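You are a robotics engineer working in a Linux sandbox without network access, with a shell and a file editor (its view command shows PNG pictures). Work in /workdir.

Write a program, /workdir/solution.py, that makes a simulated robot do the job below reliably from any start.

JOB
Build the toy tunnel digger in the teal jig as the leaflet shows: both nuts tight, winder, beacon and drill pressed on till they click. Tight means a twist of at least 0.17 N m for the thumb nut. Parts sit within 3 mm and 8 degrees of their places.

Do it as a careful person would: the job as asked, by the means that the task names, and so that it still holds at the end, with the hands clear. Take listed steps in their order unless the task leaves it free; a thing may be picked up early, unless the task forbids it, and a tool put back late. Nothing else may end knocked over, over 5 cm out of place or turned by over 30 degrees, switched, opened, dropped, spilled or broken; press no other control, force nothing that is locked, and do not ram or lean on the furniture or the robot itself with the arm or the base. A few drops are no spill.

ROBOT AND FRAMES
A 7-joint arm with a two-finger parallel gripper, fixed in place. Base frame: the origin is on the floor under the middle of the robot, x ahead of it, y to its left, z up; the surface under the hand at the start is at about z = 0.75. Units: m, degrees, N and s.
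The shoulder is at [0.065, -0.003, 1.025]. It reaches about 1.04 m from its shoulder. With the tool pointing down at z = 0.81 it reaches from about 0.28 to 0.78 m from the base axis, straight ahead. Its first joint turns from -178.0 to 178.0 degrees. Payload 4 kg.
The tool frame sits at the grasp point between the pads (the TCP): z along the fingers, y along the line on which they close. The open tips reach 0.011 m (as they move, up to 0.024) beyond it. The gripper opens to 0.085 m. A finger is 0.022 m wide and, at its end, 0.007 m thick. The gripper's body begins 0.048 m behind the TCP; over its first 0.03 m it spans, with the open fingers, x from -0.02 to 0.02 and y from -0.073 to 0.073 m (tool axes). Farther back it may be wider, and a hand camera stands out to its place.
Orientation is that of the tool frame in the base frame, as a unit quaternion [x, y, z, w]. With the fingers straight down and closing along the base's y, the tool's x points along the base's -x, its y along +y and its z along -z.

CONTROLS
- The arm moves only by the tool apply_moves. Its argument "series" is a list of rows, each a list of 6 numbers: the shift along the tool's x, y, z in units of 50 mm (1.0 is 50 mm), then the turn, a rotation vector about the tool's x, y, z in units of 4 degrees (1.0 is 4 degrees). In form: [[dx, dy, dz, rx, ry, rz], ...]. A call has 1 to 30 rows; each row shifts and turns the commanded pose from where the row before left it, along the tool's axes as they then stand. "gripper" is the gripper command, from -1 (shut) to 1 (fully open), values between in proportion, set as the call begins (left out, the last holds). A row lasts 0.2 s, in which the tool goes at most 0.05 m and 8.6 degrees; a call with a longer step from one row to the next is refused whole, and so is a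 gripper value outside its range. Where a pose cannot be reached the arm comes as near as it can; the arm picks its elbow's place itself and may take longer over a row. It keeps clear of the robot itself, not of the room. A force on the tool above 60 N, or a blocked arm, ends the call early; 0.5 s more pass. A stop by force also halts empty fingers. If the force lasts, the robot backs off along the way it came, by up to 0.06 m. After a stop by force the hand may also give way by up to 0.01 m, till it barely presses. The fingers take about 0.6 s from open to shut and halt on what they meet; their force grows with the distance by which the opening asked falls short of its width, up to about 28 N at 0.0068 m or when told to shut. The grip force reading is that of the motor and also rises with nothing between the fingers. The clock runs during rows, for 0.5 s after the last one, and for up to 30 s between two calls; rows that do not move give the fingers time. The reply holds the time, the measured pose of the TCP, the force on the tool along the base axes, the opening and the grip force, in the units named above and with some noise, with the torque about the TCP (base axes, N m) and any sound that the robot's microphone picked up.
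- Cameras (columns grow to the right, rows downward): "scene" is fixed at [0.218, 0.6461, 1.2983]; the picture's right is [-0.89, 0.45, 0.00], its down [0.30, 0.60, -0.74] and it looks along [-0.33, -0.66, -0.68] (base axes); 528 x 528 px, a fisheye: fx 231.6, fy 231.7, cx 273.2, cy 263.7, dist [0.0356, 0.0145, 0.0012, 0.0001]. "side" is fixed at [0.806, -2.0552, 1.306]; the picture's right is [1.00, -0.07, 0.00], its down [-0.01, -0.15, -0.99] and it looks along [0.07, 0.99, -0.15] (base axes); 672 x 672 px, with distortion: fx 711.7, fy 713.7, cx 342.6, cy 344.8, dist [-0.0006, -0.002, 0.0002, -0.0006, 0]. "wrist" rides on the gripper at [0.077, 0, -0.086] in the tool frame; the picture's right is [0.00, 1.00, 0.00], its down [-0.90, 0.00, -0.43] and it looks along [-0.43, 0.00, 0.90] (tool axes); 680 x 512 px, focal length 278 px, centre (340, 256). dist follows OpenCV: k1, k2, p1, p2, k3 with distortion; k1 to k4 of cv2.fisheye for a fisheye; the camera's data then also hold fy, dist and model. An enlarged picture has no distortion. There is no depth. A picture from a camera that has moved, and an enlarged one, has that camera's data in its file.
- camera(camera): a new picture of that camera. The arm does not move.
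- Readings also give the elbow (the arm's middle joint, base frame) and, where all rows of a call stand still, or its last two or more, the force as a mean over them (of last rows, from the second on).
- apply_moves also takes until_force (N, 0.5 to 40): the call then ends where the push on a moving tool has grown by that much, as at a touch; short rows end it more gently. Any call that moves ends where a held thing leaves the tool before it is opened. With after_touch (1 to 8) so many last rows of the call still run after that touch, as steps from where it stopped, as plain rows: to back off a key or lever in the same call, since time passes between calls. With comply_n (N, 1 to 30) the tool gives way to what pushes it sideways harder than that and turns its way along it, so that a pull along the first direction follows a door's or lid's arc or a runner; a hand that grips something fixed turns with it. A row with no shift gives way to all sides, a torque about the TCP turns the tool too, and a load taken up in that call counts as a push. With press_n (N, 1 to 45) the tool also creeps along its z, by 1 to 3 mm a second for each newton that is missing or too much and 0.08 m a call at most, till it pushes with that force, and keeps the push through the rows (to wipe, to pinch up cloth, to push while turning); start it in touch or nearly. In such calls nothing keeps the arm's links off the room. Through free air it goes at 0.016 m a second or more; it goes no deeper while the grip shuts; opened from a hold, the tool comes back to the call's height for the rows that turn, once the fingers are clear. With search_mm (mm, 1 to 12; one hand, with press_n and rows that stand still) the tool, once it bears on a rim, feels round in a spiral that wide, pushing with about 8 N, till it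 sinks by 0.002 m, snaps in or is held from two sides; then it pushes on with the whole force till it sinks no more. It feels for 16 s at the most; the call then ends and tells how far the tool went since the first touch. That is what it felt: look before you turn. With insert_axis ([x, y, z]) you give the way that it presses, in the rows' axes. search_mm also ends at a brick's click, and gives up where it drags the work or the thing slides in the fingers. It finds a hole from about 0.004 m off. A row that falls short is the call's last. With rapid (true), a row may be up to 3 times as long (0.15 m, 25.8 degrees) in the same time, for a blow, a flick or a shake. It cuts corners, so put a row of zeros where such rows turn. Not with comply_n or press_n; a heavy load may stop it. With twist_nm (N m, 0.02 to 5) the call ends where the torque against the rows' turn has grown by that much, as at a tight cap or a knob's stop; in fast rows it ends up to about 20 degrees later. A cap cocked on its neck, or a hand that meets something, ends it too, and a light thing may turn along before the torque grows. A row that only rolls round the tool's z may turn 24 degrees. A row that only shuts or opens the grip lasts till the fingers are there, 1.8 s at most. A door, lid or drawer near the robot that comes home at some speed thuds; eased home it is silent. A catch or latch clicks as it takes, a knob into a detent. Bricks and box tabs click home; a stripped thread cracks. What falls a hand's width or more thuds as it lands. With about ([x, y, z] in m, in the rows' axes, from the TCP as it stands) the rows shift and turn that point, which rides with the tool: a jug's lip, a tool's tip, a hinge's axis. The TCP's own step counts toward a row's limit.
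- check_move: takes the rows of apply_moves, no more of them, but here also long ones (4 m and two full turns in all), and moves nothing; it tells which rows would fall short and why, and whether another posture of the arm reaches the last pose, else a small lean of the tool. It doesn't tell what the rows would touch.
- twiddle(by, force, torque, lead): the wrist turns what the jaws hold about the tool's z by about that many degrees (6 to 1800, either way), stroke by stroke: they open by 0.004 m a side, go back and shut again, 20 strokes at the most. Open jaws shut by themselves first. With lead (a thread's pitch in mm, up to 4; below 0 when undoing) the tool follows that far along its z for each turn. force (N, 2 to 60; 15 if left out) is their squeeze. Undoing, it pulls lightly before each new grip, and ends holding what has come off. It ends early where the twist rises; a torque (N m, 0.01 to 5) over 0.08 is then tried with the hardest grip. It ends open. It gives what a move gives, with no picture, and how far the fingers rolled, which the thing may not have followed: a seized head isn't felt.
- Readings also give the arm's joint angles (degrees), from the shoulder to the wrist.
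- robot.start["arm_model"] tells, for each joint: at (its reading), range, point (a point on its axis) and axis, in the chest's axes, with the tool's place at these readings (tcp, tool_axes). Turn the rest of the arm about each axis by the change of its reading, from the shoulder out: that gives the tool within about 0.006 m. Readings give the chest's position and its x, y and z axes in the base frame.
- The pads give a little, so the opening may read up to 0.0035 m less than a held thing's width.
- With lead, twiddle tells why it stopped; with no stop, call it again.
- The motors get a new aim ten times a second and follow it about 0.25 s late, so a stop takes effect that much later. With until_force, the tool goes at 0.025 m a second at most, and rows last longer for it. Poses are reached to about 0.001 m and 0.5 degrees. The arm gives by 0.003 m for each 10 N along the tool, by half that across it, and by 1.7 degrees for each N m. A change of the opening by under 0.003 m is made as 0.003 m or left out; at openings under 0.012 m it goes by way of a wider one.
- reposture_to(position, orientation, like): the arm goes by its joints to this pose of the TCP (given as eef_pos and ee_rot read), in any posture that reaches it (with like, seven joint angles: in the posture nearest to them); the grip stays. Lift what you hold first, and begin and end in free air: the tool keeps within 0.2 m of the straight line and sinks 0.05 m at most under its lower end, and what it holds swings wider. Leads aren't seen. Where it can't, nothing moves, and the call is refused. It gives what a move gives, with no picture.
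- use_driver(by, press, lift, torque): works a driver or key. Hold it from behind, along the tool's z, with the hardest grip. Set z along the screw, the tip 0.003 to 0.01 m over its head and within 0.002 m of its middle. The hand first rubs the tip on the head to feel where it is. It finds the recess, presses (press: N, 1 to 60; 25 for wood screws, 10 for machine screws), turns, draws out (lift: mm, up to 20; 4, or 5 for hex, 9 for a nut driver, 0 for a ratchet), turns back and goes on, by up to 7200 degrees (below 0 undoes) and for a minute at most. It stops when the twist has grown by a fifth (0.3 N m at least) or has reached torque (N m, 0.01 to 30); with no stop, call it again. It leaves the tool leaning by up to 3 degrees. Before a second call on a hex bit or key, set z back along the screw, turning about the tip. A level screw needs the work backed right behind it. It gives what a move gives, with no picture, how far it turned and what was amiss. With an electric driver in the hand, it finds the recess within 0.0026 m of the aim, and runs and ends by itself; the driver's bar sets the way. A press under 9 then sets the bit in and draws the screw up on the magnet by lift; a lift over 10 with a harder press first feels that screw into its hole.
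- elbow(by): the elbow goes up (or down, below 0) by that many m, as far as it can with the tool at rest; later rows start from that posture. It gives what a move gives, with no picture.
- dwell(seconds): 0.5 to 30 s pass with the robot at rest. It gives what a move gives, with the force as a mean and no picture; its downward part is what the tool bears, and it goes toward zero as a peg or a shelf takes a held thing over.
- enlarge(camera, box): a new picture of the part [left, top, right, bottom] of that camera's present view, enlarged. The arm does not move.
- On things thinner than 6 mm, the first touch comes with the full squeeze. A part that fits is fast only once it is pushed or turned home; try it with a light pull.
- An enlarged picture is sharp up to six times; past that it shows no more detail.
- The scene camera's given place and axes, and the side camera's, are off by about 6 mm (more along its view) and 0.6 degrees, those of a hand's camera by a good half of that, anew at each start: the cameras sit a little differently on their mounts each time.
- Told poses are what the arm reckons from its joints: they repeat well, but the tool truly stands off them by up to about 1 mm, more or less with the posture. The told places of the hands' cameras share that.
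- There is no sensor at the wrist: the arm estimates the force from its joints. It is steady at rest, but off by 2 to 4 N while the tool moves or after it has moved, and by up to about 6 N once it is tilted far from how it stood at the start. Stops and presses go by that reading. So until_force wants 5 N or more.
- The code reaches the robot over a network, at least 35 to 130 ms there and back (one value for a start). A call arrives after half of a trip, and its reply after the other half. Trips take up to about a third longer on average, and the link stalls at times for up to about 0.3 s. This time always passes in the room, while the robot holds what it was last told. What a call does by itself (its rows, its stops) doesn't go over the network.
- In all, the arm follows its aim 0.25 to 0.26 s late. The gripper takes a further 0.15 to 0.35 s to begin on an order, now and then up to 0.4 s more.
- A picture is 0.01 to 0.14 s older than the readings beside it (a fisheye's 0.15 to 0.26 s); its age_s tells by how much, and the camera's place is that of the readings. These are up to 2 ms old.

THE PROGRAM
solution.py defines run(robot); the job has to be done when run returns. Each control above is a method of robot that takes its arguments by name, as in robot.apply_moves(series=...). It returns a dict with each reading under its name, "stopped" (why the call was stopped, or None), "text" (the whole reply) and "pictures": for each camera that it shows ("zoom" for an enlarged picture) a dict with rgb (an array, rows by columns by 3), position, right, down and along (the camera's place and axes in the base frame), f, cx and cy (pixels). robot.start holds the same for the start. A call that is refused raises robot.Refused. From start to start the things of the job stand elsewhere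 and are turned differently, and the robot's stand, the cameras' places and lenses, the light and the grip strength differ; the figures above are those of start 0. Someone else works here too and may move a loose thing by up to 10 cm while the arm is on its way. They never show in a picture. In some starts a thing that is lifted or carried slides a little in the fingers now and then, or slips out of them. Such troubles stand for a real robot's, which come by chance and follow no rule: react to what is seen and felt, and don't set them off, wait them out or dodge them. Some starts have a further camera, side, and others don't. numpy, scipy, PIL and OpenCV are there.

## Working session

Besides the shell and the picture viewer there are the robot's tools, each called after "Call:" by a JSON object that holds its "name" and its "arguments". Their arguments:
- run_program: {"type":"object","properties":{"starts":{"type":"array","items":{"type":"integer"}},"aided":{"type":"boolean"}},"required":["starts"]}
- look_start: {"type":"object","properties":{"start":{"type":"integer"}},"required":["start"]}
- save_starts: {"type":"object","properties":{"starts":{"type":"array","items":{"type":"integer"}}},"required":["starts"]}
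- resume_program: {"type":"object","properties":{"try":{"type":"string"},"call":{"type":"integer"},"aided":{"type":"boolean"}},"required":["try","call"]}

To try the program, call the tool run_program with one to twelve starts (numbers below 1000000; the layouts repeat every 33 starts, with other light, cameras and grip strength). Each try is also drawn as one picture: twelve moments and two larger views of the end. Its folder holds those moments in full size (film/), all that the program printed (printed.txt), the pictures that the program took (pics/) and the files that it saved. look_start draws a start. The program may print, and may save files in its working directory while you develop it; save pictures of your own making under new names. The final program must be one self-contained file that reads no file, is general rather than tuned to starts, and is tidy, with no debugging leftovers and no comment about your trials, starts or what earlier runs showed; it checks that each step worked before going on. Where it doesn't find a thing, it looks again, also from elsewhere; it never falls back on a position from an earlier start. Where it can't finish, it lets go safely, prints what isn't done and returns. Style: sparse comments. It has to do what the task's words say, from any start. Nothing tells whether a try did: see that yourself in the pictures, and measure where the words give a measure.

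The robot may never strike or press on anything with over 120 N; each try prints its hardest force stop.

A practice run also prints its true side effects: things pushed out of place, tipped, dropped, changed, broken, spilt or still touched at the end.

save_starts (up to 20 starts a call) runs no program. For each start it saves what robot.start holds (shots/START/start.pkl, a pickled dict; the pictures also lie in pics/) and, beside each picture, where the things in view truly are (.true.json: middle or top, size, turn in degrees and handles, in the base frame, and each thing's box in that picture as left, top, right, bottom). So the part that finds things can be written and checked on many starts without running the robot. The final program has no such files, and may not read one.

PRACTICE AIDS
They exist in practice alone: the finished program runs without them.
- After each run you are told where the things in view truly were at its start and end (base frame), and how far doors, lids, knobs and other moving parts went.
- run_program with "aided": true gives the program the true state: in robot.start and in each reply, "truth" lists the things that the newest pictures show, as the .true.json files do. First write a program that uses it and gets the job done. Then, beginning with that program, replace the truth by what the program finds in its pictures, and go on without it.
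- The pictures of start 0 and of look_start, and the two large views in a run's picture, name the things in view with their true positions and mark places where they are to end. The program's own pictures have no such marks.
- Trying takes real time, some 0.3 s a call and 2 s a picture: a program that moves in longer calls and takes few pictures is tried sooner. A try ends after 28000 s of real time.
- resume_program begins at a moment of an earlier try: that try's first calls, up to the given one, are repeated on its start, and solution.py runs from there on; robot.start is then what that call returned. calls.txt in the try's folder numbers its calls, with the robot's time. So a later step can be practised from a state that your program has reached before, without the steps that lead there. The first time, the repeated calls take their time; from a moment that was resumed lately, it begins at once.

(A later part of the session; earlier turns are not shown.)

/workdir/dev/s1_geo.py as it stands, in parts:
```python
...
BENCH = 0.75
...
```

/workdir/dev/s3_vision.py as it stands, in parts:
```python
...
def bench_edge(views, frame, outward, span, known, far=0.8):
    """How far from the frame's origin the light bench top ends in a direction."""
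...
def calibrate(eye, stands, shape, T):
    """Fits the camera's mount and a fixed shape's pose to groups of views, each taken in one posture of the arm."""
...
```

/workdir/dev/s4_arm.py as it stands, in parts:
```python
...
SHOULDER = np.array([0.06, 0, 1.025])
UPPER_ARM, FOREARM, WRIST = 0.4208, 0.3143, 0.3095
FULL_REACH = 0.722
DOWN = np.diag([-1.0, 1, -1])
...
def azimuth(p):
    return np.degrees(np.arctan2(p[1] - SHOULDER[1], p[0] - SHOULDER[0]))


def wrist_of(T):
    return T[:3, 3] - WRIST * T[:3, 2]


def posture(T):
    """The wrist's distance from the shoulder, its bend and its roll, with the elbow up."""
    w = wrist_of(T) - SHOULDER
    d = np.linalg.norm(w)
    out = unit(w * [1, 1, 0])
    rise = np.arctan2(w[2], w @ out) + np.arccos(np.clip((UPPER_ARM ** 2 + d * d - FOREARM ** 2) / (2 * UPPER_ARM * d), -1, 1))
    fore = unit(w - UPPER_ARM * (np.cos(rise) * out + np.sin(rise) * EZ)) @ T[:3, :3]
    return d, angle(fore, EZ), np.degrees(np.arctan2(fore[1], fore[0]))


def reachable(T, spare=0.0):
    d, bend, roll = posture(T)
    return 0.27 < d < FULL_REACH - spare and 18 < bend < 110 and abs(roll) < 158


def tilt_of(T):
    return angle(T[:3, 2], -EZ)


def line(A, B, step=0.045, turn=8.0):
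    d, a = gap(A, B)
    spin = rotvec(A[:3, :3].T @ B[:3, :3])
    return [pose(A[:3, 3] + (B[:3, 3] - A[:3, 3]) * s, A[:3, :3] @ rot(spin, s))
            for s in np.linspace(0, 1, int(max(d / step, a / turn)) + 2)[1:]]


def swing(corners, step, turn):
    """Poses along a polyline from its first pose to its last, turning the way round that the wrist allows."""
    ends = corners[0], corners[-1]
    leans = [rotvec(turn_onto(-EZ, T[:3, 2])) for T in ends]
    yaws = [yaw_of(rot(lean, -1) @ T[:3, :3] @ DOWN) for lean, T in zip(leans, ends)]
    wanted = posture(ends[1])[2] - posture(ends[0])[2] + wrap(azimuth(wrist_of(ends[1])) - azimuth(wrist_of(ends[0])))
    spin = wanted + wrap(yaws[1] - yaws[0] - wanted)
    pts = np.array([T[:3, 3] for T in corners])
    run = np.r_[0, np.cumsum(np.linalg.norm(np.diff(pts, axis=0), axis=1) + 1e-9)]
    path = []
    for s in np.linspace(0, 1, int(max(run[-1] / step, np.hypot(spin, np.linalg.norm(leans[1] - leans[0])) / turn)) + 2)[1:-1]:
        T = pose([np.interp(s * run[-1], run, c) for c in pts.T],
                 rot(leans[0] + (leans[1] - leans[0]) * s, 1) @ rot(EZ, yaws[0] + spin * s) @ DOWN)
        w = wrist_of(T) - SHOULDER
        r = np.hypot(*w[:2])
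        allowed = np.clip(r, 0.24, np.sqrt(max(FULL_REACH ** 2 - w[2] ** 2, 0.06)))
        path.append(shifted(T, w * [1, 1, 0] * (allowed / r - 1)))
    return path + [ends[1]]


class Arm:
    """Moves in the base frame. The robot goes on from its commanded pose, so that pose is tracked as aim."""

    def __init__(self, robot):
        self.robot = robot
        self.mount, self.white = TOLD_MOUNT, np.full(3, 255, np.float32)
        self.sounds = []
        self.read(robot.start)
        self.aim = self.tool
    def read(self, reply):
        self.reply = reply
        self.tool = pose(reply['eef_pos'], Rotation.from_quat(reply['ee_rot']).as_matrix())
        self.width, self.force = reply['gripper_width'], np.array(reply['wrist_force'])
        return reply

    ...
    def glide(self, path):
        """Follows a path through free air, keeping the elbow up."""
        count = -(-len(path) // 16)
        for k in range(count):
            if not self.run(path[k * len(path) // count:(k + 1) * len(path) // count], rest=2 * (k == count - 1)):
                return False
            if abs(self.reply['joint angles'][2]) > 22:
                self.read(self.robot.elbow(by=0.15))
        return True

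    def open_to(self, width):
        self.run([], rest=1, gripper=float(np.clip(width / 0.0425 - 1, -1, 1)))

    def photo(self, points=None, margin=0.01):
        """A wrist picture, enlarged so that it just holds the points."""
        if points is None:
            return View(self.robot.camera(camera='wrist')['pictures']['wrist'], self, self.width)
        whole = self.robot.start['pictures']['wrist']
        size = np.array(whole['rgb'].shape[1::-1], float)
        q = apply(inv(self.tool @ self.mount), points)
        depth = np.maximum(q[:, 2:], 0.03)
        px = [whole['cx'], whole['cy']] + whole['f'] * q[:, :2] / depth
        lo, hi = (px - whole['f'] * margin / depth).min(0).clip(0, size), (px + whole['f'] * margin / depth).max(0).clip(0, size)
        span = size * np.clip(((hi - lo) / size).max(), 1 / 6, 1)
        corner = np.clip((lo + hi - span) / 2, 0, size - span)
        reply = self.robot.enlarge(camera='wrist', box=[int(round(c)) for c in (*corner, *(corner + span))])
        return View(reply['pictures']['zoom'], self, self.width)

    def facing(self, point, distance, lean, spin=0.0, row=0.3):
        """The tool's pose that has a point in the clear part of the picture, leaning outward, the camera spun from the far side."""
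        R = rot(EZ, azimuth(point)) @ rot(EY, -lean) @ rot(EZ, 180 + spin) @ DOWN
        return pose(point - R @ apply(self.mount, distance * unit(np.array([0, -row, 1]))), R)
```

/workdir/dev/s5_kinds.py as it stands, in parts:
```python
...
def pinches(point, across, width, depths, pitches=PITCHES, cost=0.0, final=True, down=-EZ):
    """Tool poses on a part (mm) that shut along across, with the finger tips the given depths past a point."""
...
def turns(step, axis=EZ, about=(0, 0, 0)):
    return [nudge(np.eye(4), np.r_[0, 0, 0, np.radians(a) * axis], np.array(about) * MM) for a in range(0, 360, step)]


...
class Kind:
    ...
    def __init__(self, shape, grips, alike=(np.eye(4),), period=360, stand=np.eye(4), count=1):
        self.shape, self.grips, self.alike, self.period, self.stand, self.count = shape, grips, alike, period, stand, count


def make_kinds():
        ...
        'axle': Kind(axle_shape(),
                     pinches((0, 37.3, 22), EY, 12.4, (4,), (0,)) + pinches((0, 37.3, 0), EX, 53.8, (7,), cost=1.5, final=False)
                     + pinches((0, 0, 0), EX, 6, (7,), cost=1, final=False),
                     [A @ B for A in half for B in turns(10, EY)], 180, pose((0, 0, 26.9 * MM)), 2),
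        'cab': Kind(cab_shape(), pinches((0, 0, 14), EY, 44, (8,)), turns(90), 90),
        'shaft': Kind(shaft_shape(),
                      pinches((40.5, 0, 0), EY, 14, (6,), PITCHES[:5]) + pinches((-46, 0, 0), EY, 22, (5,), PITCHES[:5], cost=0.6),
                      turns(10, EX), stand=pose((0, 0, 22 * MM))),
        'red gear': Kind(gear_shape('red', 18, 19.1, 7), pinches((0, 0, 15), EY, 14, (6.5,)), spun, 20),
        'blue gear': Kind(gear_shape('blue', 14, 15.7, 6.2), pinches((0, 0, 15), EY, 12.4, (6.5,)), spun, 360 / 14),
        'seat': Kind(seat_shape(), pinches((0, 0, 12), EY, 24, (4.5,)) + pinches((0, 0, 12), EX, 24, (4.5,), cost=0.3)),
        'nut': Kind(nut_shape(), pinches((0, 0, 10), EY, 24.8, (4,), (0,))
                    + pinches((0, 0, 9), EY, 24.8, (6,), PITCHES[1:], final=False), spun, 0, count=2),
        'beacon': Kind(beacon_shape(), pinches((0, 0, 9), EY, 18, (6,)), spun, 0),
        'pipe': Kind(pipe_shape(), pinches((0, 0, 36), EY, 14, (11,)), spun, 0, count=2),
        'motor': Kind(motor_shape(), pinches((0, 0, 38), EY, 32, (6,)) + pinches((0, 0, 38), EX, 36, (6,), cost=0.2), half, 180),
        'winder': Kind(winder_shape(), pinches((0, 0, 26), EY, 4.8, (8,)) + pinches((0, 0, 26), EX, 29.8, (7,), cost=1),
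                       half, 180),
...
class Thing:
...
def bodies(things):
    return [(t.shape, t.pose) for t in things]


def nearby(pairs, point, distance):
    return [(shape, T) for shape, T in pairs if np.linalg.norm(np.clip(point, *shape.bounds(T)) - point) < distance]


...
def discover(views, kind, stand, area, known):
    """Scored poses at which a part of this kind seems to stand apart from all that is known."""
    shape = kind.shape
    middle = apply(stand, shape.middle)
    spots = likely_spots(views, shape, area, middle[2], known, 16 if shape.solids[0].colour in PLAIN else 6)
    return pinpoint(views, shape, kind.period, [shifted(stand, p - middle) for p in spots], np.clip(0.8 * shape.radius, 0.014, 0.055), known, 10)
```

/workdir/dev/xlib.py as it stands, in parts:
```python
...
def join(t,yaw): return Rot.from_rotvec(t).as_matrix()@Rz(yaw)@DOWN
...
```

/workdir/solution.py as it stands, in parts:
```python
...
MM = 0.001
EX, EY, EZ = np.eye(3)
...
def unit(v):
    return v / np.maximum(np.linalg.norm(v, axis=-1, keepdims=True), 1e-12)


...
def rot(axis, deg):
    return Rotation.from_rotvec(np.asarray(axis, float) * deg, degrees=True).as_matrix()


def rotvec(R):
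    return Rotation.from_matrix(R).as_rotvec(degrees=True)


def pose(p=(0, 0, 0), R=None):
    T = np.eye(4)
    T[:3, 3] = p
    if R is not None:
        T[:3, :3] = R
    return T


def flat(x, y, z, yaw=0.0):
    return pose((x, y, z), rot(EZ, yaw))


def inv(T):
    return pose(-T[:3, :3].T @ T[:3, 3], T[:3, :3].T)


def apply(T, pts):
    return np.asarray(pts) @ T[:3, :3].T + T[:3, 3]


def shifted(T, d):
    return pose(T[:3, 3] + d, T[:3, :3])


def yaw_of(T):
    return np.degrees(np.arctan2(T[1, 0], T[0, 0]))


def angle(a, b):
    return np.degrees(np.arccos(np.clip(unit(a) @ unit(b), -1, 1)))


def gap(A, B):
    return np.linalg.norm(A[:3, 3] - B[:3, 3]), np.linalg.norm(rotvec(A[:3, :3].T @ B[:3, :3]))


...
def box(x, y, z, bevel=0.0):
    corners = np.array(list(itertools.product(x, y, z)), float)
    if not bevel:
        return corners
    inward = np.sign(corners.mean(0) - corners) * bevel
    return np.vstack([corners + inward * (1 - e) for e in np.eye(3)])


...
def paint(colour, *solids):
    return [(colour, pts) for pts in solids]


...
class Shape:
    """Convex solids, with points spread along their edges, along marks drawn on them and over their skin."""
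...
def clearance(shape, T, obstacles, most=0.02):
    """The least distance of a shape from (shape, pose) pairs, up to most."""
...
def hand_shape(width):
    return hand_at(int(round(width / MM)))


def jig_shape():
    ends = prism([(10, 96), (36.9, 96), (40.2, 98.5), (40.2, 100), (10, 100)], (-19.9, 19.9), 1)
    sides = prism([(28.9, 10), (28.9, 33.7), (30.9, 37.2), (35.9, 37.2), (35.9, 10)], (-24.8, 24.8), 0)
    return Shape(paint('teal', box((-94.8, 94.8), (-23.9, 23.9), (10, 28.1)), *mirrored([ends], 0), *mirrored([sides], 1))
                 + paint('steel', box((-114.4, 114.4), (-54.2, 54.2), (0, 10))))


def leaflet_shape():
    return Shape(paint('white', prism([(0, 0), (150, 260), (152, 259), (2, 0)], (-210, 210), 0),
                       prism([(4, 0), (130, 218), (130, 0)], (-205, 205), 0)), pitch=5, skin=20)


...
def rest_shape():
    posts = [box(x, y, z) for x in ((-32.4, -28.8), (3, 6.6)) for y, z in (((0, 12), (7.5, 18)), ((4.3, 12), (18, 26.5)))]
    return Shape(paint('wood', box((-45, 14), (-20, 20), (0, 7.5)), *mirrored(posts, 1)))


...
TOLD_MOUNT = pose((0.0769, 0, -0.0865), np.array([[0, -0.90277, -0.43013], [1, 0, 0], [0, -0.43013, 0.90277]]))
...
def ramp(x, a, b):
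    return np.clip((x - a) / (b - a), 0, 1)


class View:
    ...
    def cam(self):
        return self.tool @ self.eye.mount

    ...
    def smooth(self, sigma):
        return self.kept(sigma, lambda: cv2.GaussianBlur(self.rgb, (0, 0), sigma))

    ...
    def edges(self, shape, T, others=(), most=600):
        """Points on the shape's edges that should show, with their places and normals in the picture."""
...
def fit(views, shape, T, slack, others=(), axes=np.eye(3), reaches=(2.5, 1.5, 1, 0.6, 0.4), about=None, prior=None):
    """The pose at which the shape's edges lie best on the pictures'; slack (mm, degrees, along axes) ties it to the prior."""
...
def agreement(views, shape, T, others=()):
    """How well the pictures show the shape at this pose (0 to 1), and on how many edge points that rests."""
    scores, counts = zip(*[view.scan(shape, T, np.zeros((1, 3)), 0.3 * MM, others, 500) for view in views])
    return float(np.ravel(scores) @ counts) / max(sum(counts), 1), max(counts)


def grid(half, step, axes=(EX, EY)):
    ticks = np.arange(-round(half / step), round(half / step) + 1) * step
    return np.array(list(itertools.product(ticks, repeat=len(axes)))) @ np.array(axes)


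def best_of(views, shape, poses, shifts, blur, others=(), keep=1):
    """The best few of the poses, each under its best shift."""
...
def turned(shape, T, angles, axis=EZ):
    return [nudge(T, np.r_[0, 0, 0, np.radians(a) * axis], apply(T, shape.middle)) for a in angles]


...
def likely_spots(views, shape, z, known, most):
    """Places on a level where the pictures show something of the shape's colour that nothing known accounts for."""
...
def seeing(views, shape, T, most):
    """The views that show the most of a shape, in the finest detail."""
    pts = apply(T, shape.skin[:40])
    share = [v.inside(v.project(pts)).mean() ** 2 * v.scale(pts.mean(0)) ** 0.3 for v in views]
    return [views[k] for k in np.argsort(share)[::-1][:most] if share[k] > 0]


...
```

```bash
cd /workdir/dev; python - <<'EOF'
import re
s=open('s4_arm.py').read()
a=s.index('def wrist_of'); b=s.index('def line(')
s=s[:a]+'''def wrist_of(T):
    return T[..., :3, 3] - WRIST * T[..., :3, 2]


def posture(T):
    """The wrist's distance from the shoulder, its bend and its roll, with the elbow up."""
    w = wrist_of(T) - SHOULDER
    d = np.linalg.norm(w, axis=-1)
    rise = np.arcsin(w[..., 2] / d) + np.arccos(np.clip((UPPER_ARM ** 2 + d * d - FOREARM ** 2) / (2 * UPPER_ARM * d), -1, 1))
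    upper = np.cos(rise)[..., None] * unit(w * [1, 1, 0]) + np.sin(rise)[..., None] * EZ
    fore = np.einsum('...i,...ij->...j', w - UPPER_ARM * upper, T[..., :3, :3])
    return d, angle(fore, EZ), np.degrees(np.arctan2(fore[..., 1], fore[..., 0]))


def strain(T):
    """How awkward tool poses are for the arm; endless where it can't work in them."""
    d, bend, roll = posture(T)
    tilt = angle(T[..., :3, 2], -EZ)
    cost = tilt / 60 + np.abs(roll) / 400 + ramp(np.abs(roll), 120, 158) + ramp(d, 0.68, FULL_REACH)
    return np.where((d > 0.28) & (d < FULL_REACH - 0.01) & (bend > 18) & (bend < 110) & (np.abs(roll) < 155) & (tilt < 62), cost, np.inf)


def within_reach(T):
    w = wrist_of(T) - SHOULDER
    r = np.hypot(*w[:2])
    return shifted(T, w * [1, 1, 0] * (np.clip(r, 0.24, np.sqrt(max(FULL_REACH ** 2 - w[2] ** 2, 0.06))) / r - 1))


'''+s[b:]
a=s.index("    path = []\n    for s in np.linspace(0, 1, int(max(run"); b=s.index('class Arm')
s=s[:a]+'''    count = int(max(run[-1] / step, np.hypot(spin, np.linalg.norm(leans[1] - leans[0])) / turn)) + 2
    return [pose([np.interp(s * run[-1], run, c) for c in pts.T],
                 rot(leans[0] + (leans[1] - leans[0]) * s, 1) @ rot(EZ, yaws[0] + spin * s) @ DOWN) for s in np.linspace(0, 1, count)]


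'''+s[b:]
open('s4_arm.py','w').write(s)

s=open('s5_kinds.py').read()
s=s.replace("for a in range(0, 360, step)]","for a in np.arange(0, 359, step)]")
s=s.replace("pinches((0, 0, 15), EY, 14, (6.5,)), spun, 20)","pinches((0, 0, 15), EY, 14, (6.5,)), turns(20), 20)")
s=s.replace("pinches((0, 0, 15), EY, 12.4, (6.5,)), spun, 360 / 14)","pinches((0, 0, 15), EY, 12.4, (6.5,)), turns(360 / 14), 360 / 14)")
s=s.replace("self.shape, self.grips, self.alike, self.period, self.stand, self.count = shape, grips, alike, period, stand, count","self.shape, self.grips, self.alike = shape, grips, np.array(alike)\n        self.period, self.stand, self.count = period, stand, count")
open('s5_kinds.py','w').write(s)
EOF
cat > s6_plan.py <<'EOF'


# ---------------------------------------------------------------- planning

HOVER = 0.05
ROOMY = 0.008
Stance = collections.namedtuple('Stance', 'cost turn opening')
Plan = collections.namedtuple('Plan', 'cost grip pick place target')
NO_PLAN = Plan(np.inf, None, None, None, None)


class Site:
    """A pose of a part and the best way for the hand to hold it there with each grip; exit is the way out of a fitting."""

    def __init__(self, kind, T, obstacles, bench, exit=None):
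        self.kind, self.pose, self.bench, self.exit = kind, T, bench, exit
        self.obstacles = nearby(obstacles, T[:3, 3], 0.45)
        self.tools = T @ kind.alike @ np.array([g.tool for g in kind.grips])[:, None]
        self.strains = strain(self.tools)
        self.stance = functools.cache(self.find_stance)

    def crowding(self, T, width, opening):
        back = -HOVER * T[:3, 2] if self.exit is None else self.exit
        shut, wide = hand_shape(width), hand_shape(opening)
        if clearance(shut, T, [self.bench], 1.5 * MM) < 1.5 * MM or clearance(wide, T, [(self.kind.shape, self.pose)], MM) < MM:
            return np.inf
        least = clearance(shut, T, self.obstacles, ROOMY)
        for share in (0, 0.3, 0.65, 1):
            least = clearance(wide, shifted(T, share * back), self.obstacles, least)
            if least < MM:
                return np.inf
        return 3 * (1 - least / ROOMY) ** 2

    def find_stance(self, i):
        width, best = self.kind.grips[i].width, Stance(np.inf, None, None)
        for k in np.argsort(self.strains[i]):
            for spare, extra in ((14 * MM, 0), (7 * MM, 0.6)) if self.exit is None else ((6 * MM, 0),):
                cost, opening = self.strains[i, k] + extra, min(width + spare, 0.085)
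                if cost < best.cost - 0.1:
                    cost += self.crowding(self.tools[i, k], width, opening)
                    if cost < best.cost:
                        best = Stance(cost, self.kind.alike[k], opening)
        return best


def transfer(source, target, final, limit=np.inf):
    """The cheapest grip that serves at both sites."""
    grips, best = source.kind.grips, NO_PLAN._replace(cost=limit)
    own = np.array([g.cost if g.final or not final else np.inf for g in grips])
    least = own + source.strains.min(1) + target.strains.min(1)
    for i in np.argsort(least):
        if least[i] >= best.cost - 0.1:
            break
        if own[i] + source.stance(i).cost < best.cost:
            cost = own[i] + source.stance(i).cost + target.stance(i).cost
            if cost < best.cost:
                best = Plan(cost, grips[i], source.stance(i), target.stance(i), target)
    return best if best.grip else NO_PLAN


def free_spots(kind, area, obstacles, near, most=3):
    """Poses in which a part could stand on the bench, apart from other things and handy for the arm."""
    frame, lo, hi = area
    shape, found = kind.shape, []
    middle = apply(kind.stand, shape.middle) * [1, 1, 0]
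    cells = np.array(list(itertools.product(np.arange(lo[0], hi[0], 0.025), np.arange(lo[1], hi[1], 0.025), [0])))
    pts = apply(frame, cells)
    costs = 2 * np.abs(np.linalg.norm((pts - SHOULDER)[:, :2], axis=1) - 0.52) + 0.5 * np.linalg.norm(pts - near, axis=1)
    for yaw in np.arange(0, kind.period or 1, 30):
        picked = []
        for p in pts[np.argsort(costs)[:400]]:
            T = flat(*p, yaw_of(frame) + yaw) @ shifted(kind.stand, -middle)
            corners = apply(inv(frame) @ T, shape.corners)[:, :2]
            if (all(gap(T, other)[0] > 0.06 for other in picked) and (corners > lo + 0.025).all() and (corners < hi - 0.025).all()
                    and clearance(shape, T, obstacles, 0.022) >= 0.022):
                picked.append(T)
                if len(picked) == most:
                    break
        found += picked
    return found


def route(start, target, load, obstacles, aside, step):
    """A path that stays as low as the obstacles allow; load holds (shape, pose in the tool frame) pairs."""
    def lift(T, margin):
        for height in np.arange(0, 0.32, 0.012):
            up = within_reach(shifted(T, height * EZ))
            if all(clearance(shape, up @ at, obstacles, margin) >= margin for shape, at in load):
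                return height
        return np.inf

    best, least = None, np.inf
    for (margin, cost), corners in itertools.product(((0.016, 0), (0.006, 0.2)), ([start, target], [start, *aside, target])):
        if cost + sum(gap(*pair)[0] for pair in zip(corners, corners[1:])) < least - 0.15:
            path = swing(corners, step, 8)
            lifts = np.array([0, *[lift(T, margin) for T in path], 0])
            lifts = np.max([lifts[:-2], lifts[1:-1], lifts[2:]], 0)
            if np.isfinite(lifts).all():
                path = [start, *[within_reach(shifted(T, h * EZ)) for T, h in zip(path, lifts)], target]
                cost += sum(gap(*pair)[0] for pair in zip(path, path[1:]))
                if cost < least:
                    best, least = path, cost
    return best and [T for a, b in zip(best, best[1:]) if max(gap(a, b)) > 1e-4 for T in line(a, b, 1.1 * step, 8.4)]
EOF
cat > s7_bench.py <<'EOF'


# ---------------------------------------------------------------- seeing and handling things on the bench

class Trouble(Exception):
    """A step went wrong in a way that another try may mend."""


def block(x, y, z):
    return Shape(paint('wood', box(x, y, z) / MM), pitch=60, skin=400)


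class Workplace:
    def __init__(self, robot):
        self.arm, self.kinds = Arm(robot), make_kinds()
        self.things, self.walls = [], []
        self.jig = self.area = self.held = self.grip = self.opening = None
        self.bench = block((-1.5, 1.5), (-1.5, 1.5), (-0.05, 0)), flat(0, 0, BENCH)
        self.clutter = block((-1.5, 1.5), (-1.5, 1.5), (0, 0.07)), flat(0, 0, BENCH)

    def known(self, *without):
        return bodies(t for t in self.things if t not in without)

    def site(self, thing, T, exit=None):
        return Site(thing.kind, T, self.known(thing) + self.walls, self.bench, exit)

    def travel(self, target):
        arm = self.arm
        load = [(hand_shape(arm.width), np.eye(4))] + ([(self.held.shape, inv(self.grip))] if self.held else [])
        obstacles = self.known(self.held) + self.walls + [self.bench if self.held else self.clutter]
        frame = self.jig.pose if self.jig else np.eye(4)
        aside = [shifted(T, -frame[:3, 1] * max(apply(inv(frame), T[:3, 3])[1] + 0.07, 0)) for T in (arm.aim, target)]
        path = route(arm.aim, target, load, obstacles, aside, 0.025 if self.held else 0.04)
        if path is None:
            raise Trouble('no free way')
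        if not arm.glide(path):
            log('glide stopped', arm.reply['stopped'], gap(arm.tool, target), arm.reply['joint angles'])  #D
            raise Trouble('the arm was stopped on its way')

    def gaze(self, point, distance, lean=10, spin=0):
        """Points the camera at a place; tells whether the arm could."""
        obstacles = self.known() + self.walls + [self.bench]
        for more in (0, 8, 16, 25, 35):
            T = self.arm.facing(point, distance, lean + more, spin)
            if np.isfinite(strain(T)) and clearance(hand_shape(self.arm.width), T, obstacles) >= 0.02:
                self.travel(T)
                return True
        return False

    def patch(self, u, v, height=0.0):
        return self.arm.photo(apply(self.jig.pose, box(u, v, (0, height))), 0.005)

    def find_jig(self):
        arm, shape = self.arm, jig_shape()
        ahead = azimuth(arm.tool[:3, 3])
        for side in (0, 40, -40):
            point = SHOULDER * [1, 1, 0] + rot(EZ, ahead + side) @ [0.6, 0, BENCH]
            if not self.gaze(point, 0.5, 20):
                continue
            view = arm.photo()
            pixels = view.smooth(2.0).reshape(-1, 3)
            white = np.median(pixels[pixels.min(1) > np.percentile(pixels.min(1), 75)], 0)
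            arm.white = 255 * white / white.max()
            area = flat(*point), np.full(2, -0.5), np.full(2, 0.5)
            starts = [flat(*p[:2], BENCH, azimuth(p) - 90 + a) for p in likely_spots([view], shape, area, 0.025, [], 3)
                      for a in range(-60, 61, 5)]
            for _, T in best_of([view], shape, starts, grid(0.03, 0.005), 0.005):
                T = fit([view], shape, T, (30, 30, 5, 0, 0, 10), reaches=(6, 4, 3, 2))
                log('jig', T[:3, 3], yaw_of(T), agreement([view], shape, T))  #D
                if agreement([view], shape, T)[0] > 0.25:
                    self.jig = Thing('jig', shape, T)
                    self.things += [self.jig, Thing('leaflet', leaflet_shape(), T @ flat(0, 0.085, 0))]
                    return
        raise Trouble('the jig was not found')

    def sweep(self):
        """Enlarged pictures that cover the bench."""
        views = []
        for u in (0.38, 0.03, -0.28):
            if self.gaze(apply(self.jig.pose, (u, 0.01, 0)), 0.5):
                views += [self.patch((u - 0.185, u + 0.185), (v - 0.1, v + 0.1)) for v in (-0.15, 0.02, 0.19)]
        return views

    def measure_up(self):
        """Calibrates the camera on the jig, then finds the leaflet, the bench's edges and the parts."""
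        jig, leaflet = self.things
        views = self.sweep()
        stands = [seeing(views, jig.shape, jig.pose, 1)]
        for spin, lean, distance in ((90, 0, 0.27), (0, 30, 0.2), (0, 0, 0.25), (-90, 0, 0.27)):
            if self.gaze(apply(jig.pose, (0, 0, 0.03)), distance, lean, spin):
                stands.append([self.patch((0, u), (-0.055, 0.055), 0.03) for u in (-0.115, 0.115)])
        frame = jig.pose = calibrate(self.arm, stands, jig.shape, jig.pose)
        log('mount', (self.arm.mount - TOLD_MOUNT)[:3, 3] / MM, len(stands), 'jig', frame[:3, 3], yaw_of(frame))  #D

        starts = [frame @ flat(0, 0.09, 0, a) for a in range(-8, 9, 2)]
        shifts = grid(0.1, 0.005, (frame[:3, 0], 0.4 * frame[:3, 1]))
        score, T = best_of(views, leaflet.shape, starts, shifts, 0.004, bodies([jig]))[0]
        leaflet.pose = fit(views, leaflet.shape, T, (20, 20, 1, 0, 0, 4), bodies([jig]), reaches=(6, 4, 3, 2, 1.5))
        left, front, back = [bench_edge(views, frame, outward, span, self.known())
                             for outward, span in ((-EX, (-0.25, 0.15)), (-EY, (-0.3, 0.4)), (EY, (-0.55, 0.35)))]
        log('leaflet', score, (inv(frame) @ leaflet.pose)[:3, 3], yaw_of(inv(frame) @ leaflet.pose), 'edges', left, front, back)  #D
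        self.area = frame, np.array([-left, -front]), np.array([0.7, back])
        self.walls = [(block((-left - 0.5, -left - 0.1), (-1, 1), (0, 1)), frame),
                      (block((-1, 1), (back + 0.03, back + 0.5), (0, 1)), frame)]

        for name, kind in self.kinds.items():
            found = discover(views, kind, kind.stand, self.area, self.known())
            for _ in range(kind.count):
                found = [f for f in found if clearance(kind.shape, f[1], self.known()) > -2.5 * MM]
                log('found', name, [round(f[0], 2) for f in found[:2]], found and (inv(frame) @ found[0][1])[:2, 3])  #D
                if found:
                    self.things.append(Thing(name, kind.shape, found[0][1], kind))
                    if name == 'shaft':
                        self.things.append(Thing('rest', rest_shape(), found[0][1] @ flat(0, 0, -22 * MM)))

    def inspect(self, thing):
        """Measures a standing part from close by; tells whether it is there."""
        shape, others = thing.shape, nearby(self.known(thing), thing.pose[:3, 3], 0.2)
        views = [self.arm.photo(apply(thing.pose, shape.corners), 0.015)]
        turn = np.degrees(1.2 * MM / shape.radius)
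        poses = turned(shape, thing.pose, np.arange(-3, 4) * turn if thing.kind.period else [0])
        _, T = best_of(views, shape, poses, grid(6 * MM, MM), 0.6 * MM, others)[0]
        T = fit(views, shape, T, (3, 3, 0.3, 0, 0, 5 if thing.kind.period else 0), others, reaches=(1.5, 1, 0.6, 0.4))
        score, count = agreement(views, shape, T, others)
        log('inspect', thing.name, score, count, 'moved', (T - thing.pose)[:3, 3] / MM, gap(T, thing.pose)[1])  #D
        shot(views[0], [(shape, T)], others, 'inspect ' + thing.name)  #D
        if score < 0.15 or count < 20:
            return False
        thing.pose = T
        return True

    def search(self, thing):
        raise Trouble(f'the {thing.name} was not found')

    def plan(self, thing, goal):
        """A way to take a part to the goal site, or else to a place on the bench from which it can be taken there."""
        source = self.site(thing, thing.pose)
        best = transfer(source, goal, True)
        total = best.cost
        if total > 4:
            for T in free_spots(thing.kind, self.area, self.known(thing), thing.pose[:3, 3]):
                stop = self.site(thing, T)
                onward = transfer(stop, goal, True, min(total - 2.5, 6))
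                first = transfer(source, stop, False, total - onward.cost - 2) if onward.grip else NO_PLAN
                if first.grip:
                    best, total = first, first.cost + onward.cost + 2
        if not best.grip:
            raise Trouble(f'no grip on the {thing.name}')
        return best

    def pick(self, thing, goal):
        """Takes a part off the bench; returns the plan by which it is held."""
        arm = self.arm
        for _ in range(5):
            plan = self.plan(thing, goal)
            thing.pose, before = (thing.pose @ plan.pick.turn,) * 2
            thing.pose = before @ inv(plan.pick.turn)
            grip = plan.pick.turn @ plan.grip.tool
            log('plan', thing.name, plan.cost, plan.grip.cost, plan.pick.cost, plan.place.cost, plan.target is goal, 'tilt', angle((thing.pose @ grip)[:3, 2], -EZ), 'roll', posture(thing.pose @ grip)[2])  #D
            before = thing.pose
            self.travel(before @ grip @ flat(0, 0, -HOVER))
            arm.open_to(plan.pick.opening)
            if not self.inspect(thing):
                self.search(thing)
            elif gap(before @ grip, thing.pose @ grip) < (4 * MM, 5):
                break
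        else:
            raise Trouble(f'the {thing.name} would not keep still')
        T = thing.pose @ grip
        arm.steer(T @ flat(0, 0, -0.03), T, 0.004)
        short = apply(inv(T), arm.tool[:3, 3])
        if np.linalg.norm(short) < 2.5 * MM:
            arm.open_to(0)
            log('grip', thing.name, 'off', short / MM, 'width', arm.width / MM, 'of', plan.grip.width / MM)  #D
            if -5 * MM < arm.width - plan.grip.width < 3 * MM and arm.width > 0.3 * plan.grip.width:
                short = apply(inv(T), arm.tool[:3, 3]) * [1, 0, 1]
                self.held, self.opening = thing, plan.place.opening
                self.grip = plan.place.turn @ plan.grip.tool @ pose(short)
                arm.run(line(arm.aim, within_reach(shifted(arm.aim, 0.02 * EZ)), 0.007))
                return plan
            arm.open_to(plan.pick.opening)
        arm.run(line(arm.aim, T @ flat(0, 0, -HOVER), 0.02))
        raise Trouble(f'the {thing.name} was not gripped')

    def check_hold(self, view):
        """Measures how the held part sits in the fingers."""
        arm, shape = self.arm, self.held.shape
        expected = arm.tool @ inv(self.grip)
        T = fit([view], shape, expected, (0.7, 0.4, 0.5, 1, 2, 1), axes=arm.tool[:3, :3], about=arm.tool[:3, 3])
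        score, count = agreement([view], shape, T)
        d = inv(arm.tool) @ T @ self.grip  #D
        free = inv(arm.tool) @ fit([view], shape, T, (5, 1, 5, 2, 6, 2), axes=arm.tool[:3, :3], about=arm.tool[:3, 3]) @ self.grip  #D
        log('hold', score, count, d[:3, 3] / MM, rotvec(d[:3, :3]), 'free', free[:3, 3] / MM, rotvec(free[:3, :3]), 'width', arm.width / MM)  #D
        self.grip = inv(T) @ arm.tool
        self.held.pose = T

    def let_go(self, exit):
        arm = self.arm
        self.held.pose, self.held = arm.tool @ inv(self.grip), None
        arm.run([arm.tool], rest=1)
        arm.open_to(self.opening)
        arm.run(line(arm.aim, within_reach(shifted(arm.aim, exit)), 0.012), rest=1)

    def set_down(self, T):
        arm, thing = self.arm, self.held
        self.travel(within_reach(shifted(T @ self.grip, 0.025 * EZ)))
        self.check_hold(arm.photo(apply(arm.tool @ inv(self.grip), thing.shape.corners)))
        arm.steer(shifted(T @ self.grip, 0.008 * EZ), shifted(T @ self.grip, -1.5 * MM * EZ), 0.002)
        self.let_go(0.04 * EZ)
        thing.pose = T
EOF
cat > s8_job.py <<'EOF'


# ---------------------------------------------------------------- the job

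Step = collections.namedtuple('Step', 'name support place entry')
STEPS = [Step(name, support, flat(*np.array(at) * MM, yaw), entry * MM) for name, support, at, yaw, entry in (
    ('chassis', 'jig', (0, 0, 28.1), 0, 12),
    ('axle', 'chassis', (-66, 0, 13.5), 0, 19),
    ('axle', 'chassis', (66, 0, 13.5), 0, 19),
    ('motor', 'chassis', (-40, 0, 3), 0, 27),
    ('red gear', 'chassis', (0, 0, 19.6), 0, 50),
    ('blue gear', 'chassis', (33, 0, 19.6), 180 / 14, 17),
    ('shaft', 'chassis', (86, 0, 38), 0, 11),
    ('shell', 'chassis', (0, 0, 29.6), 0, 40),
    ('nut', 'chassis', (-82, 0, 55), 0, 14),
    ('nut', 'chassis', (0, 0, 55), 0, 14),
    ('winder', 'motor', (0, 0, 52.5), 0, 13),
    ('seat', 'shell', (56, 0, 25.4), 0, 6),
    ('cab', 'shell', (56, 0, 25.4), 0, 31),
    ('beacon', 'cab', (0, 0, 41.7), 0, 7),
    ('pipe', 'shell', (19, 18.5, 25.4), 0, 15),
    ('pipe', 'shell', (19, -18.5, 25.4), 0, 15),
    ('drill', 'shaft', (19, 0, 0), 0, 26))]


class Builder(Workplace):
    def __init__(self, robot):
        super().__init__(robot)
        self.fitted = []

    def named(self, name):
        return next(t for t in [self.jig, *self.fitted] if t.name == name)

    def fit_part(self, step):
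        arm, support = self.arm, self.named(step.support)
        loose = [t for t in self.things if t.name == step.name and t not in self.fitted]
        thing = min(loose, key=lambda t: gap(t.pose, support.pose @ step.place)[0])
        out = support.pose[:3, 0] if step.name == 'drill' else EZ
        goal = self.site(thing, support.pose @ step.place, (step.entry + 0.015) * out)
        for _ in range(3):
            plan = self.pick(thing, goal)
            if plan.target is goal:
                break
            self.set_down(plan.target.pose)
        self.travel(within_reach(shifted(goal.pose, goal.exit) @ self.grip))
        pts = np.vstack([apply(T, thing.shape.corners) for T in (goal.pose, arm.tool @ inv(self.grip))])
        view = arm.photo(pts, 0.02)
        self.check_hold(view)
        others = nearby(self.known(support), goal.pose[:3, 3], 0.2)
        T = fit([view], support.shape, support.pose, (1, 1, 0.3, 0, 0, 0.5), others, about=goal.pose[:3, 3], reaches=(2, 1.2, 0.7, 0.4))
        log('support', support.name, agreement([view], support.shape, T, others), apply(inv(goal.pose), (T @ step.place)[:3, 3]) / MM, yaw_of(inv(support.pose) @ T), 'tilt', angle(arm.tool[:3, 2], -EZ), 'roll', posture(arm.tool)[2])  #D
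        shot(view, [(support.shape, T), (thing.shape, thing.pose)], [o for o in others if o[0] is not thing.shape], 'over ' + thing.name)  #D
        home = T @ step.place
        done = arm.steer(shifted(home, (step.entry + 0.003) * out) @ self.grip, shifted(home, -1.5 * MM * out) @ self.grip, 0.002)
        log('insert', done, apply(inv(home), (arm.tool @ inv(self.grip))[:3, 3]) / MM, 'force', arm.force @ home[:3, :3], arm.reply['stopped'])  #D
        self.let_go(0.04 * EZ)
        view = arm.photo(apply(home, thing.shape.corners), 0.015)
        others = nearby(self.known(thing), goal.pose[:3, 3], 0.2)
        thing.pose = fit([view], thing.shape, home, (1.5, 1.5, 0.5, 0, 0, 2 if thing.kind.period else 0), others)
        log('placed', thing.name, agreement([view], thing.shape, thing.pose, others), apply(inv(home), thing.pose[:3, 3]) / MM, yaw_of(inv(home) @ thing.pose))  #D
        shot(view, [(thing.shape, thing.pose)], others, 'placed ' + thing.name)  #D
        self.fitted.append(thing)


def run(robot):
    builder = Builder(robot)
    builder.find_jig()
    builder.measure_up()
    for step in STEPS:
        builder.fit_part(step)
EOF
python - <<'EOF'
s=open('/workdir/dev/s4_arm.py').read()
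s=s.replace('''    def open_to(self, width):''','''    def steer(self, via, end, step, force=6.0):
        """Goes to via, takes out what the arm is off by there, and feels its way on to end; tells whether nothing was in the way."""
        if not self.run(line(self.aim, via, 0.005), rest=1, until_force=force):
            return False
        off = self.aim[:3, 3] - self.tool[:3, 3]
        ahead = unit(end[:3, 3] - via[:3, 3])
        off -= ahead * (off @ ahead)
        return self.run(line(shifted(via, off), shifted(end, off), step), rest=1, until_force=force)

    def open_to(self, width):''')
open('/workdir/dev/s4_arm.py','w').write(s)
s=open('/workdir/dev/s7_bench.py').read()
s=s.replace('''            thing.pose, before = (thing.pose @ plan.pick.turn,) * 2
            thing.pose = before @ inv(plan.pick.turn)
''','')
s=s.replace("elif gap(before @ grip, thing.pose @ grip) < (4 * MM, 5):","elif np.all(np.less(gap(before @ grip, thing.pose @ grip), (4 * MM, 5))):")
open('/workdir/dev/s7_bench.py','w').write(s)
EOF
cat > tail.py <<'EOF'


# ================= development only
import pickle, time, os, traceback
np.set_printoptions(precision=2, suppress=True, linewidth=200)
CALLS = [0]; SHOTS = [0]; T0 = time.time()
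def log(*a):
    f = lambda x: ('%.2f' % x if abs(x) > 0.9 or x == 0 else '%.3g' % x) if isinstance(x, (float, np.floating)) else '(' + ' '.join(map(f, x)) + ')' if isinstance(x, (tuple, list, np.ndarray)) else str(x)
    g = lambda x: np.round(x, 1 if np.abs(x).max() > 1 else 3) if isinstance(x, np.ndarray) and x.size else x
    with open('log.txt', 'a') as o: print(CALLS[0], *[f(g(x)) for x in a], file=o)
def shot(view, items, others, text):
    im = (255 * (view.rgb / 255) ** 0.7).astype('u1').copy()
    for i, (shape, T) in enumerate(items):
        for p in view.edges(shape, T, [o for j, o in enumerate(items) if j != i] + list(others), most=900)[1]:
            cv2.circle(im, tuple(np.round(p * 16).astype(int)), 14, (255, 0, 255), -1, cv2.LINE_AA, 4)
    im = im[::-1, ::-1].copy(); cv2.putText(im, f'{CALLS[0]} {text}', (4, 24), 0, 0.8, (255, 0, 0), 2)
    cv2.imwrite(f'v{CALLS[0]:04d}.jpg', im[..., ::-1])
    w = WORLD[0]
    pickle.dump(dict(view=dict(tool=view.tool, f=view.f, centre=view.centre, width=view.width, rgb=view.rgb.astype('u1')), text=text, state=state_of(w)), open(f'v{CALLS[0]:04d}.pkl', 'wb'))
WORLD = [None]
class Counted:
    def __init__(s, robot): s._r = robot; s.start = robot.start; s.Refused = robot.Refused
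    def __getattr__(s, name):
        def call(**k):
            r = getattr(s._r, name)(**k); CALLS[0] += 1
            with open('replies.txt', 'a') as o: print(CALLS[0], name, {a: (len(b) if a == 'series' else b) for a, b in k.items()}, {a: b for a, b in r.items() if a not in ('pictures', 'truth', 'text', 'chest axes', 'chest position')}, repr(r.get('text')), file=o)
            return r
        return call
def state_of(w):
    return dict(mount=w.arm.mount, white=w.arm.white, aim=w.arm.aim, tool=w.arm.tool, area=w.area, things=[(t.name, t.pose) for t in w.things], fitted=[w.things.index(t) for t in w.fitted], calls=CALLS[0],
                held=w.held and w.things.index(w.held), grip=w.grip, opening=w.opening, pic={k: v for k, v in w.arm.robot.start['pictures']['wrist'].items()} if False else None)
def restore(w, s):
    w.arm.mount, w.arm.white, w.arm.aim, w.area, CALLS[0] = s['mount'], s['white'], s['aim'], s['area'], s['calls']
    fixed = dict(jig=jig_shape, leaflet=leaflet_shape, rest=rest_shape)
    w.things = [Thing(n, fixed[n](), T) if n in fixed else Thing(n, w.kinds[n].shape, T, w.kinds[n]) for n, T in s['things']]
    w.jig = w.things[0]; w.fitted = [w.things[i] for i in s['fitted']]
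    w.held, w.grip, w.opening = s['held'] and w.things[s['held']], s['grip'], s['opening']
    frame, lo, hi = w.area
    w.walls = [(block((lo[0] - 0.5, lo[0] - 0.1), (-1, 1), (0, 1)), frame), (block((-1, 1), (hi[1] + 0.03, hi[1] + 0.5), (0, 1)), frame)]
def run(robot):
    w = WORLD[0] = Builder(Counted(robot))
    try:
        if RESUME:
            restore(w, pickle.load(open(RESUME, 'rb')))
            w.arm.robot.start = dict(w.arm.robot.start, pictures=dict(wrist=dict(rgb=np.zeros((512, 680, 3)), **pickle.load(open(os.path.dirname(RESUME) + '/cam.pkl', 'rb')))))
        else:
            w.find_jig(); w.measure_up()
        pickle.dump({k: w.arm.robot.start['pictures']['wrist'][k] for k in ('f', 'cx', 'cy')}, open('cam.pkl', 'wb'))
        for k in range(len(w.fitted), UNTIL):
            pickle.dump(state_of(w), open(f'state{k}.pkl', 'wb'))
            log('=== step', k, STEPS[k].name, 'clock', w.arm.reply['clock'], 'real', time.time() - T0)
            w.fit_part(STEPS[k])
        pickle.dump(state_of(w), open(f'state{UNTIL}.pkl', 'wb'))
    except Exception:
        log(traceback.format_exc()); print(traceback.format_exc()[-400:])
EOF
cat > mk.sh <<'EOF'
#!/bin/bash
# mk.sh UNTIL [RESUME]
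cd /workdir/dev; (cat s[1-8]_*.py tail.py; echo "UNTIL=${1:-17}"; echo "RESUME='${2}'"; cat extra.py 2>/dev/null) > ../solution.py; python -m py_compile ../solution.py
EOF
chmod +x mk.sh; ./mk.sh 8; echo ok
```

```text
ok
```

Call:
{"name": "run_program", "arguments": {"starts": [8]}}

```text
start 8: the program ran to its end; ended at 264 s after 151 calls; force stops 0; side effects: none; picture: runs/010_start8/film.png
truly, at the start (base frame, m): black chassis middle [0.239, 0.674, 0.784], turned -43.0 degrees; wheel axle middle [0.124, 0.643, 0.777], turned -39.0 degrees; wheel axle middle [0.194, 0.584, 0.777], turned -45.0 degrees; white motor middle [0.161, 0.48, 0.782], turned 88.0 degrees; red gear middle [0.051, 0.568, 0.761], turned -156.0 degrees; blue gear middle [0.259, 0.504, 0.761], turned -25.0 degrees; green shaft middle [0.267, 0.404, 0.772], turned 48.0 degrees; yellow shell middle [0.758, 0.341, 0.77], turned -102.0 degrees; exhaust pipe middle [0.345, 0.393, 0.773], turned -47.0 degrees; exhaust pipe middle [0.387, 0.342, 0.773], turned -2.0 degrees; red seat middle [0.546, 0.409, 0.765], turned -55.0 degrees; orange cab middle [0.502, 0.164, 0.774], turned 145.0 degrees; thumb nut middle [0.383, 0.261, 0.757], turned 51.0 degrees; thumb nut middle [0.305, 0.335, 0.757], turned -24.0 degrees; blue beacon middle [0.427, 0.323, 0.76], turned -64.0 degrees; silver winder middle [0.644, 0.157, 0.766], turned -169.0 degrees
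truly, at the end (base frame, m): black chassis middle [0.4, 0.484, 0.812], turned -45.0 degrees; wheel axle middle [0.446, 0.436, 0.792], turned -45.0 degrees; wheel axle middle [0.353, 0.531, 0.792], turned -44.0 degrees; white motor middle [0.372, 0.512, 0.814], turned 135.0 degrees; red gear middle [0.399, 0.484, 0.809], turned -129.0 degrees; blue gear middle [0.423, 0.461, 0.809], turned 42.0 degrees; green shaft middle [0.461, 0.423, 0.816], turned 45.0 degrees; yellow shell middle [0.4, 0.485, 0.83], turned -45.0 degrees; exhaust pipe middle [0.345, 0.393, 0.773], turned -47.0 degrees; exhaust pipe middle [0.387, 0.342, 0.773], turned -2.0 degrees; red seat middle [0.546, 0.409, 0.765], turned -55.0 degrees; orange cab middle [0.502, 0.164, 0.774], turned 145.0 degrees; thumb nut middle [0.383, 0.261, 0.757], turned 51.0 degrees; thumb nut middle [0.305, 0.335, 0.757], turned -24.0 degrees; blue beacon middle [0.427, 0.323, 0.76], turned -64.0 degrees; silver winder middle [0.644, 0.157, 0.766], turned -169.0 degrees
```

```bash
cd /workdir/runs/010_start8; cat log.txt | cut -c1-210
```

```text
3 jig (0.397 0.487 0.756) -44.80 (0.543 481)
26 mount (-3.00 2.70 4.90) 4 jig (0.399 0.485 0.751) -44.91
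26 leaflet 0.737 (0.01 0.086 0.001) -0.772 edges 0.391 0.235 0.283
26 found shell (0.51 0.51) (0.356 0.153)
26 found chassis (0.5 0.5) (-0.247 0.021)
26 found drill (0.76 0.76) (0.187 -0.065)
26 found axle (0.71 0.71) (-0.216 -0.075)
26 found axle (0.71 0.71) (-0.307 -0.082)
26 found cab (0.44 0.44) (0.3 -0.155)
26 found shaft (0.41 0.41) (-0.036 -0.15)
26 found red gear (0.2 0.2) (-0.306 -0.187)
26 found blue gear (0.23 0.23) (-0.113 -0.086)
26 found seat (0.43 0.43) (0.158 0.051)
26 found nut (0.51 0.5) (0.147 -0.17)
26 found nut (0.5) (0.04 -0.172)
26 found beacon (0.62) (0.135 -0.095)
26 found pipe (0.49 0.45) (0.092 -0.109)
26 found pipe (0.45 0.26) (0.026 -0.103)
26 found motor (0.69 0.69) (-0.166 -0.171)
26 found winder (0.45 0.45) (0.406 -0.059)
26 === step 0 chassis clock 26.60 real 89.99
26 plan chassis 2.19 1.75 0.223 0.217 True tilt 0.00 roll 66.76
30 inspect chassis 0.698 488 moved (-0.606 -0.869 0.77) 0.0339
33 grip chassis off (0.144 0.103 0.488) width 56.10 of 56.00
36 hold 0.623 444 (0.352 -0.651 -0.158) (0.189 0.116 0.239) free (0.362 -0.663 -0.17) (0.179 0.11 0.248) width 56.10
36 support jig (0.414 62) (0.001 -0.755 -0.022) 0.0494 tilt 0.162 roll 86.53
38 insert True (0.5 0.9 1.00) force (-0.2 2.10 3.90) None
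42 placed chassis (0.693 485) (0.814 -0.192 0.436) -0.0303
42 === step 1 axle clock 83.00 real 121.40
42 plan axle 2.01 0.00 0.14 1.87 True tilt 0.00 roll 55.96
45 inspect axle 0.59 387 moved (-0.492 -0.81 0.16) 0.0421
48 grip axle off (0.116 -0.687 0.387) width 13.90 of 12.40
51 hold 0.367 352 (-0.129 -0.298 -0.882) (-0.534 0.364 0.489) free (-0.5 -0.7 -1.80) (-1.10 1.70 0.8) width 13.90
51 support chassis (0.524 254) (0.218 0.278 -0.149) 0.0349 tilt 0.256 roll 72.58
53 insert True (0.214 0.94 0.502) force (-0.8 -2.20 2.80) None
57 placed axle (0.592 298) (-0.53 -0.347 0.98) 0.741
57 === step 2 axle clock 106.60 real 141.31
57 plan axle 2.04 0.00 0.137 1.90 True tilt 0.00 roll 54.87
60 inspect axle 0.599 387 moved (-0.7 -1.20 0.1) 0.0844
63 grip axle off (0.5 0.1 1.60) width 13.90 of 12.40
67 hold 0.514 355 (0.125 -0.781 -0.829) (-0.764 0.64 0.558) free (0.4 -1.10 -1.60) (-0.771 0.864 0.582) width 13.90
67 support chassis (0.546 407) (-0.099 -0.173 -0.171) 0.139 tilt 0.115 roll 86.16
69 insert True (0.3 -1.00 0.5) force (0.4 -0.8 2.50) None
73 placed axle (0.527 261) (0.881 -0.795 -0.444) 0.365
73 === step 3 motor clock 131.70 real 162.46
73 plan motor 0.665 0.00 0.0244 0.64 True tilt 0.00 roll 9.75
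76 inspect motor 0.856 222 moved (-0.382 -0.643 -0.055) 0.603
79 grip motor off (0.087 -0.135 0.675) width 31.90 of 32.00
82 hold 0.785 180 (0.471 -0.741 -0.32) (0.205 0.244 -0.001) free (0.544 -0.752 -0.37) (0.193 0.179 0.017) width 31.90
82 support chassis (0.527 277) (0.261 -0.292 -0.076) -0.016 tilt 0.115 roll 76.11
84 insert False (1.00 -0.2 7.60) force (-0.4 1.50 1.40) stopped in row 14: the force on the tool changed by as much as was asked; the commanded pose now lies on the row's line, as far along as the tool got
88 placed motor (0.576 201) (-0.059 0.65 0.585) 0.0611
88 === step 4 red gear clock 156.50 real 184.20
88 plan red gear 0.92 0.00 0.0103 0.91 True tilt 0.00 roll -4.13
91 inspect red gear 0.545 454 moved (0.289 -0.147 0.632) 0.141
94 grip red gear off (-0.013 0.451 -0.665) width 13.60 of 14.00
98 hold 0.554 270 (0.508 -0.695 -0.98) (0.11 -0.146 0.042) free (0.9 -0.8 -1.40) (-0.043 -0.52 -0.045) width 13.60
98 support chassis (0.681 177) (0.055 -0.386 0.307) -0.0224 tilt 0.324 roll 60.23
100 insert True (-0.841 0.211 0.95) force (-2.00 1.10 2.90) None
104 placed red gear (0.601 289) (-1.00 0.7 0.7) -1.06
104 === step 5 blue gear clock 185.60 real 211.89
104 plan blue gear 1.36 0.00 0.0338 1.33 True tilt 0.00 roll -13.51
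107 inspect blue gear 0.581 362 moved (0.104 -0.618 0.492) 0.0885
110 grip blue gear off (0.092 -0.315 -0.585) width 12.10 of 12.40
113 hold 0.548 194 (0.849 -0.766 -0.686) (0.559 0.386 -0.636) free (1.60 -0.8 -1.50) (0.498 -0.431 -0.658) width 12.10
113 support chassis (0.744 189) (-0.142 -0.392 0.178) -0.028 tilt 0.115 roll 70.20
115 insert True (0.058 0.135 0.137) force (1.10 -0.8 1.90) None
119 placed blue gear (0.56 330) (-0.1 1.10 0.7) -0.0303
119 === step 6 shaft clock 210.10 real 238.94
119 plan shaft 0.771 0.00 0.199 0.572 True tilt 0.00 roll 79.51
122 inspect shaft 0.573 349 moved (-0.871 -0.337 0.84) 0.293
125 grip shaft off (-0.038 -0.336 0.325) width 13.90 of 14.00
128 hold 0.487 329 (-0.078 -0.338 -0.507) (0.85 0.238 0.481) free (-0.053 -0.228 -0.562) (1.30 0.2 0.5) width 13.90
128 support chassis (0.492 332) (0.008 -0.372 -0.119) 0.18 tilt 20.22 roll 95.91
130 insert True (0.381 0.494 -0.079) force (0.9 1.60 2.10) None
134 placed shaft (0.557 348) (0.178 0.093 -0.009) 0.133
134 === step 7 shell clock 231.20 real 258.73
134 plan shell 2.67 0.6 1.17 0.90 True tilt 24.00 roll 68.74
137 inspect shell 0.822 345 moved (-0.97 -0.521 0.664) 0.0821
140 grip shell off (-0.356 -0.223 0.739) width 56.10 of 56.00
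145 hold 0.775 248 (0.148 -0.96 -0.186) (0.079 -0.221 -0.314) free (0.157 -0.97 -0.195) (0.019 -0.229 -0.339) width 56.10
145 support chassis (0.00 0) (-0.00 0.00 0.00) -1.79e-14 tilt 24.28 roll 104.49
147 insert False (-0.6 0.9 2.30) force (-1.90 -0.9 1.50) stopped in row 24: the force on the tool changed by as much as was asked; the commanded pose now lies on the row's line, as far along as the tool got
151 placed shell (0.691 302) (-0.6 0.9 1.60) 0.0606
```

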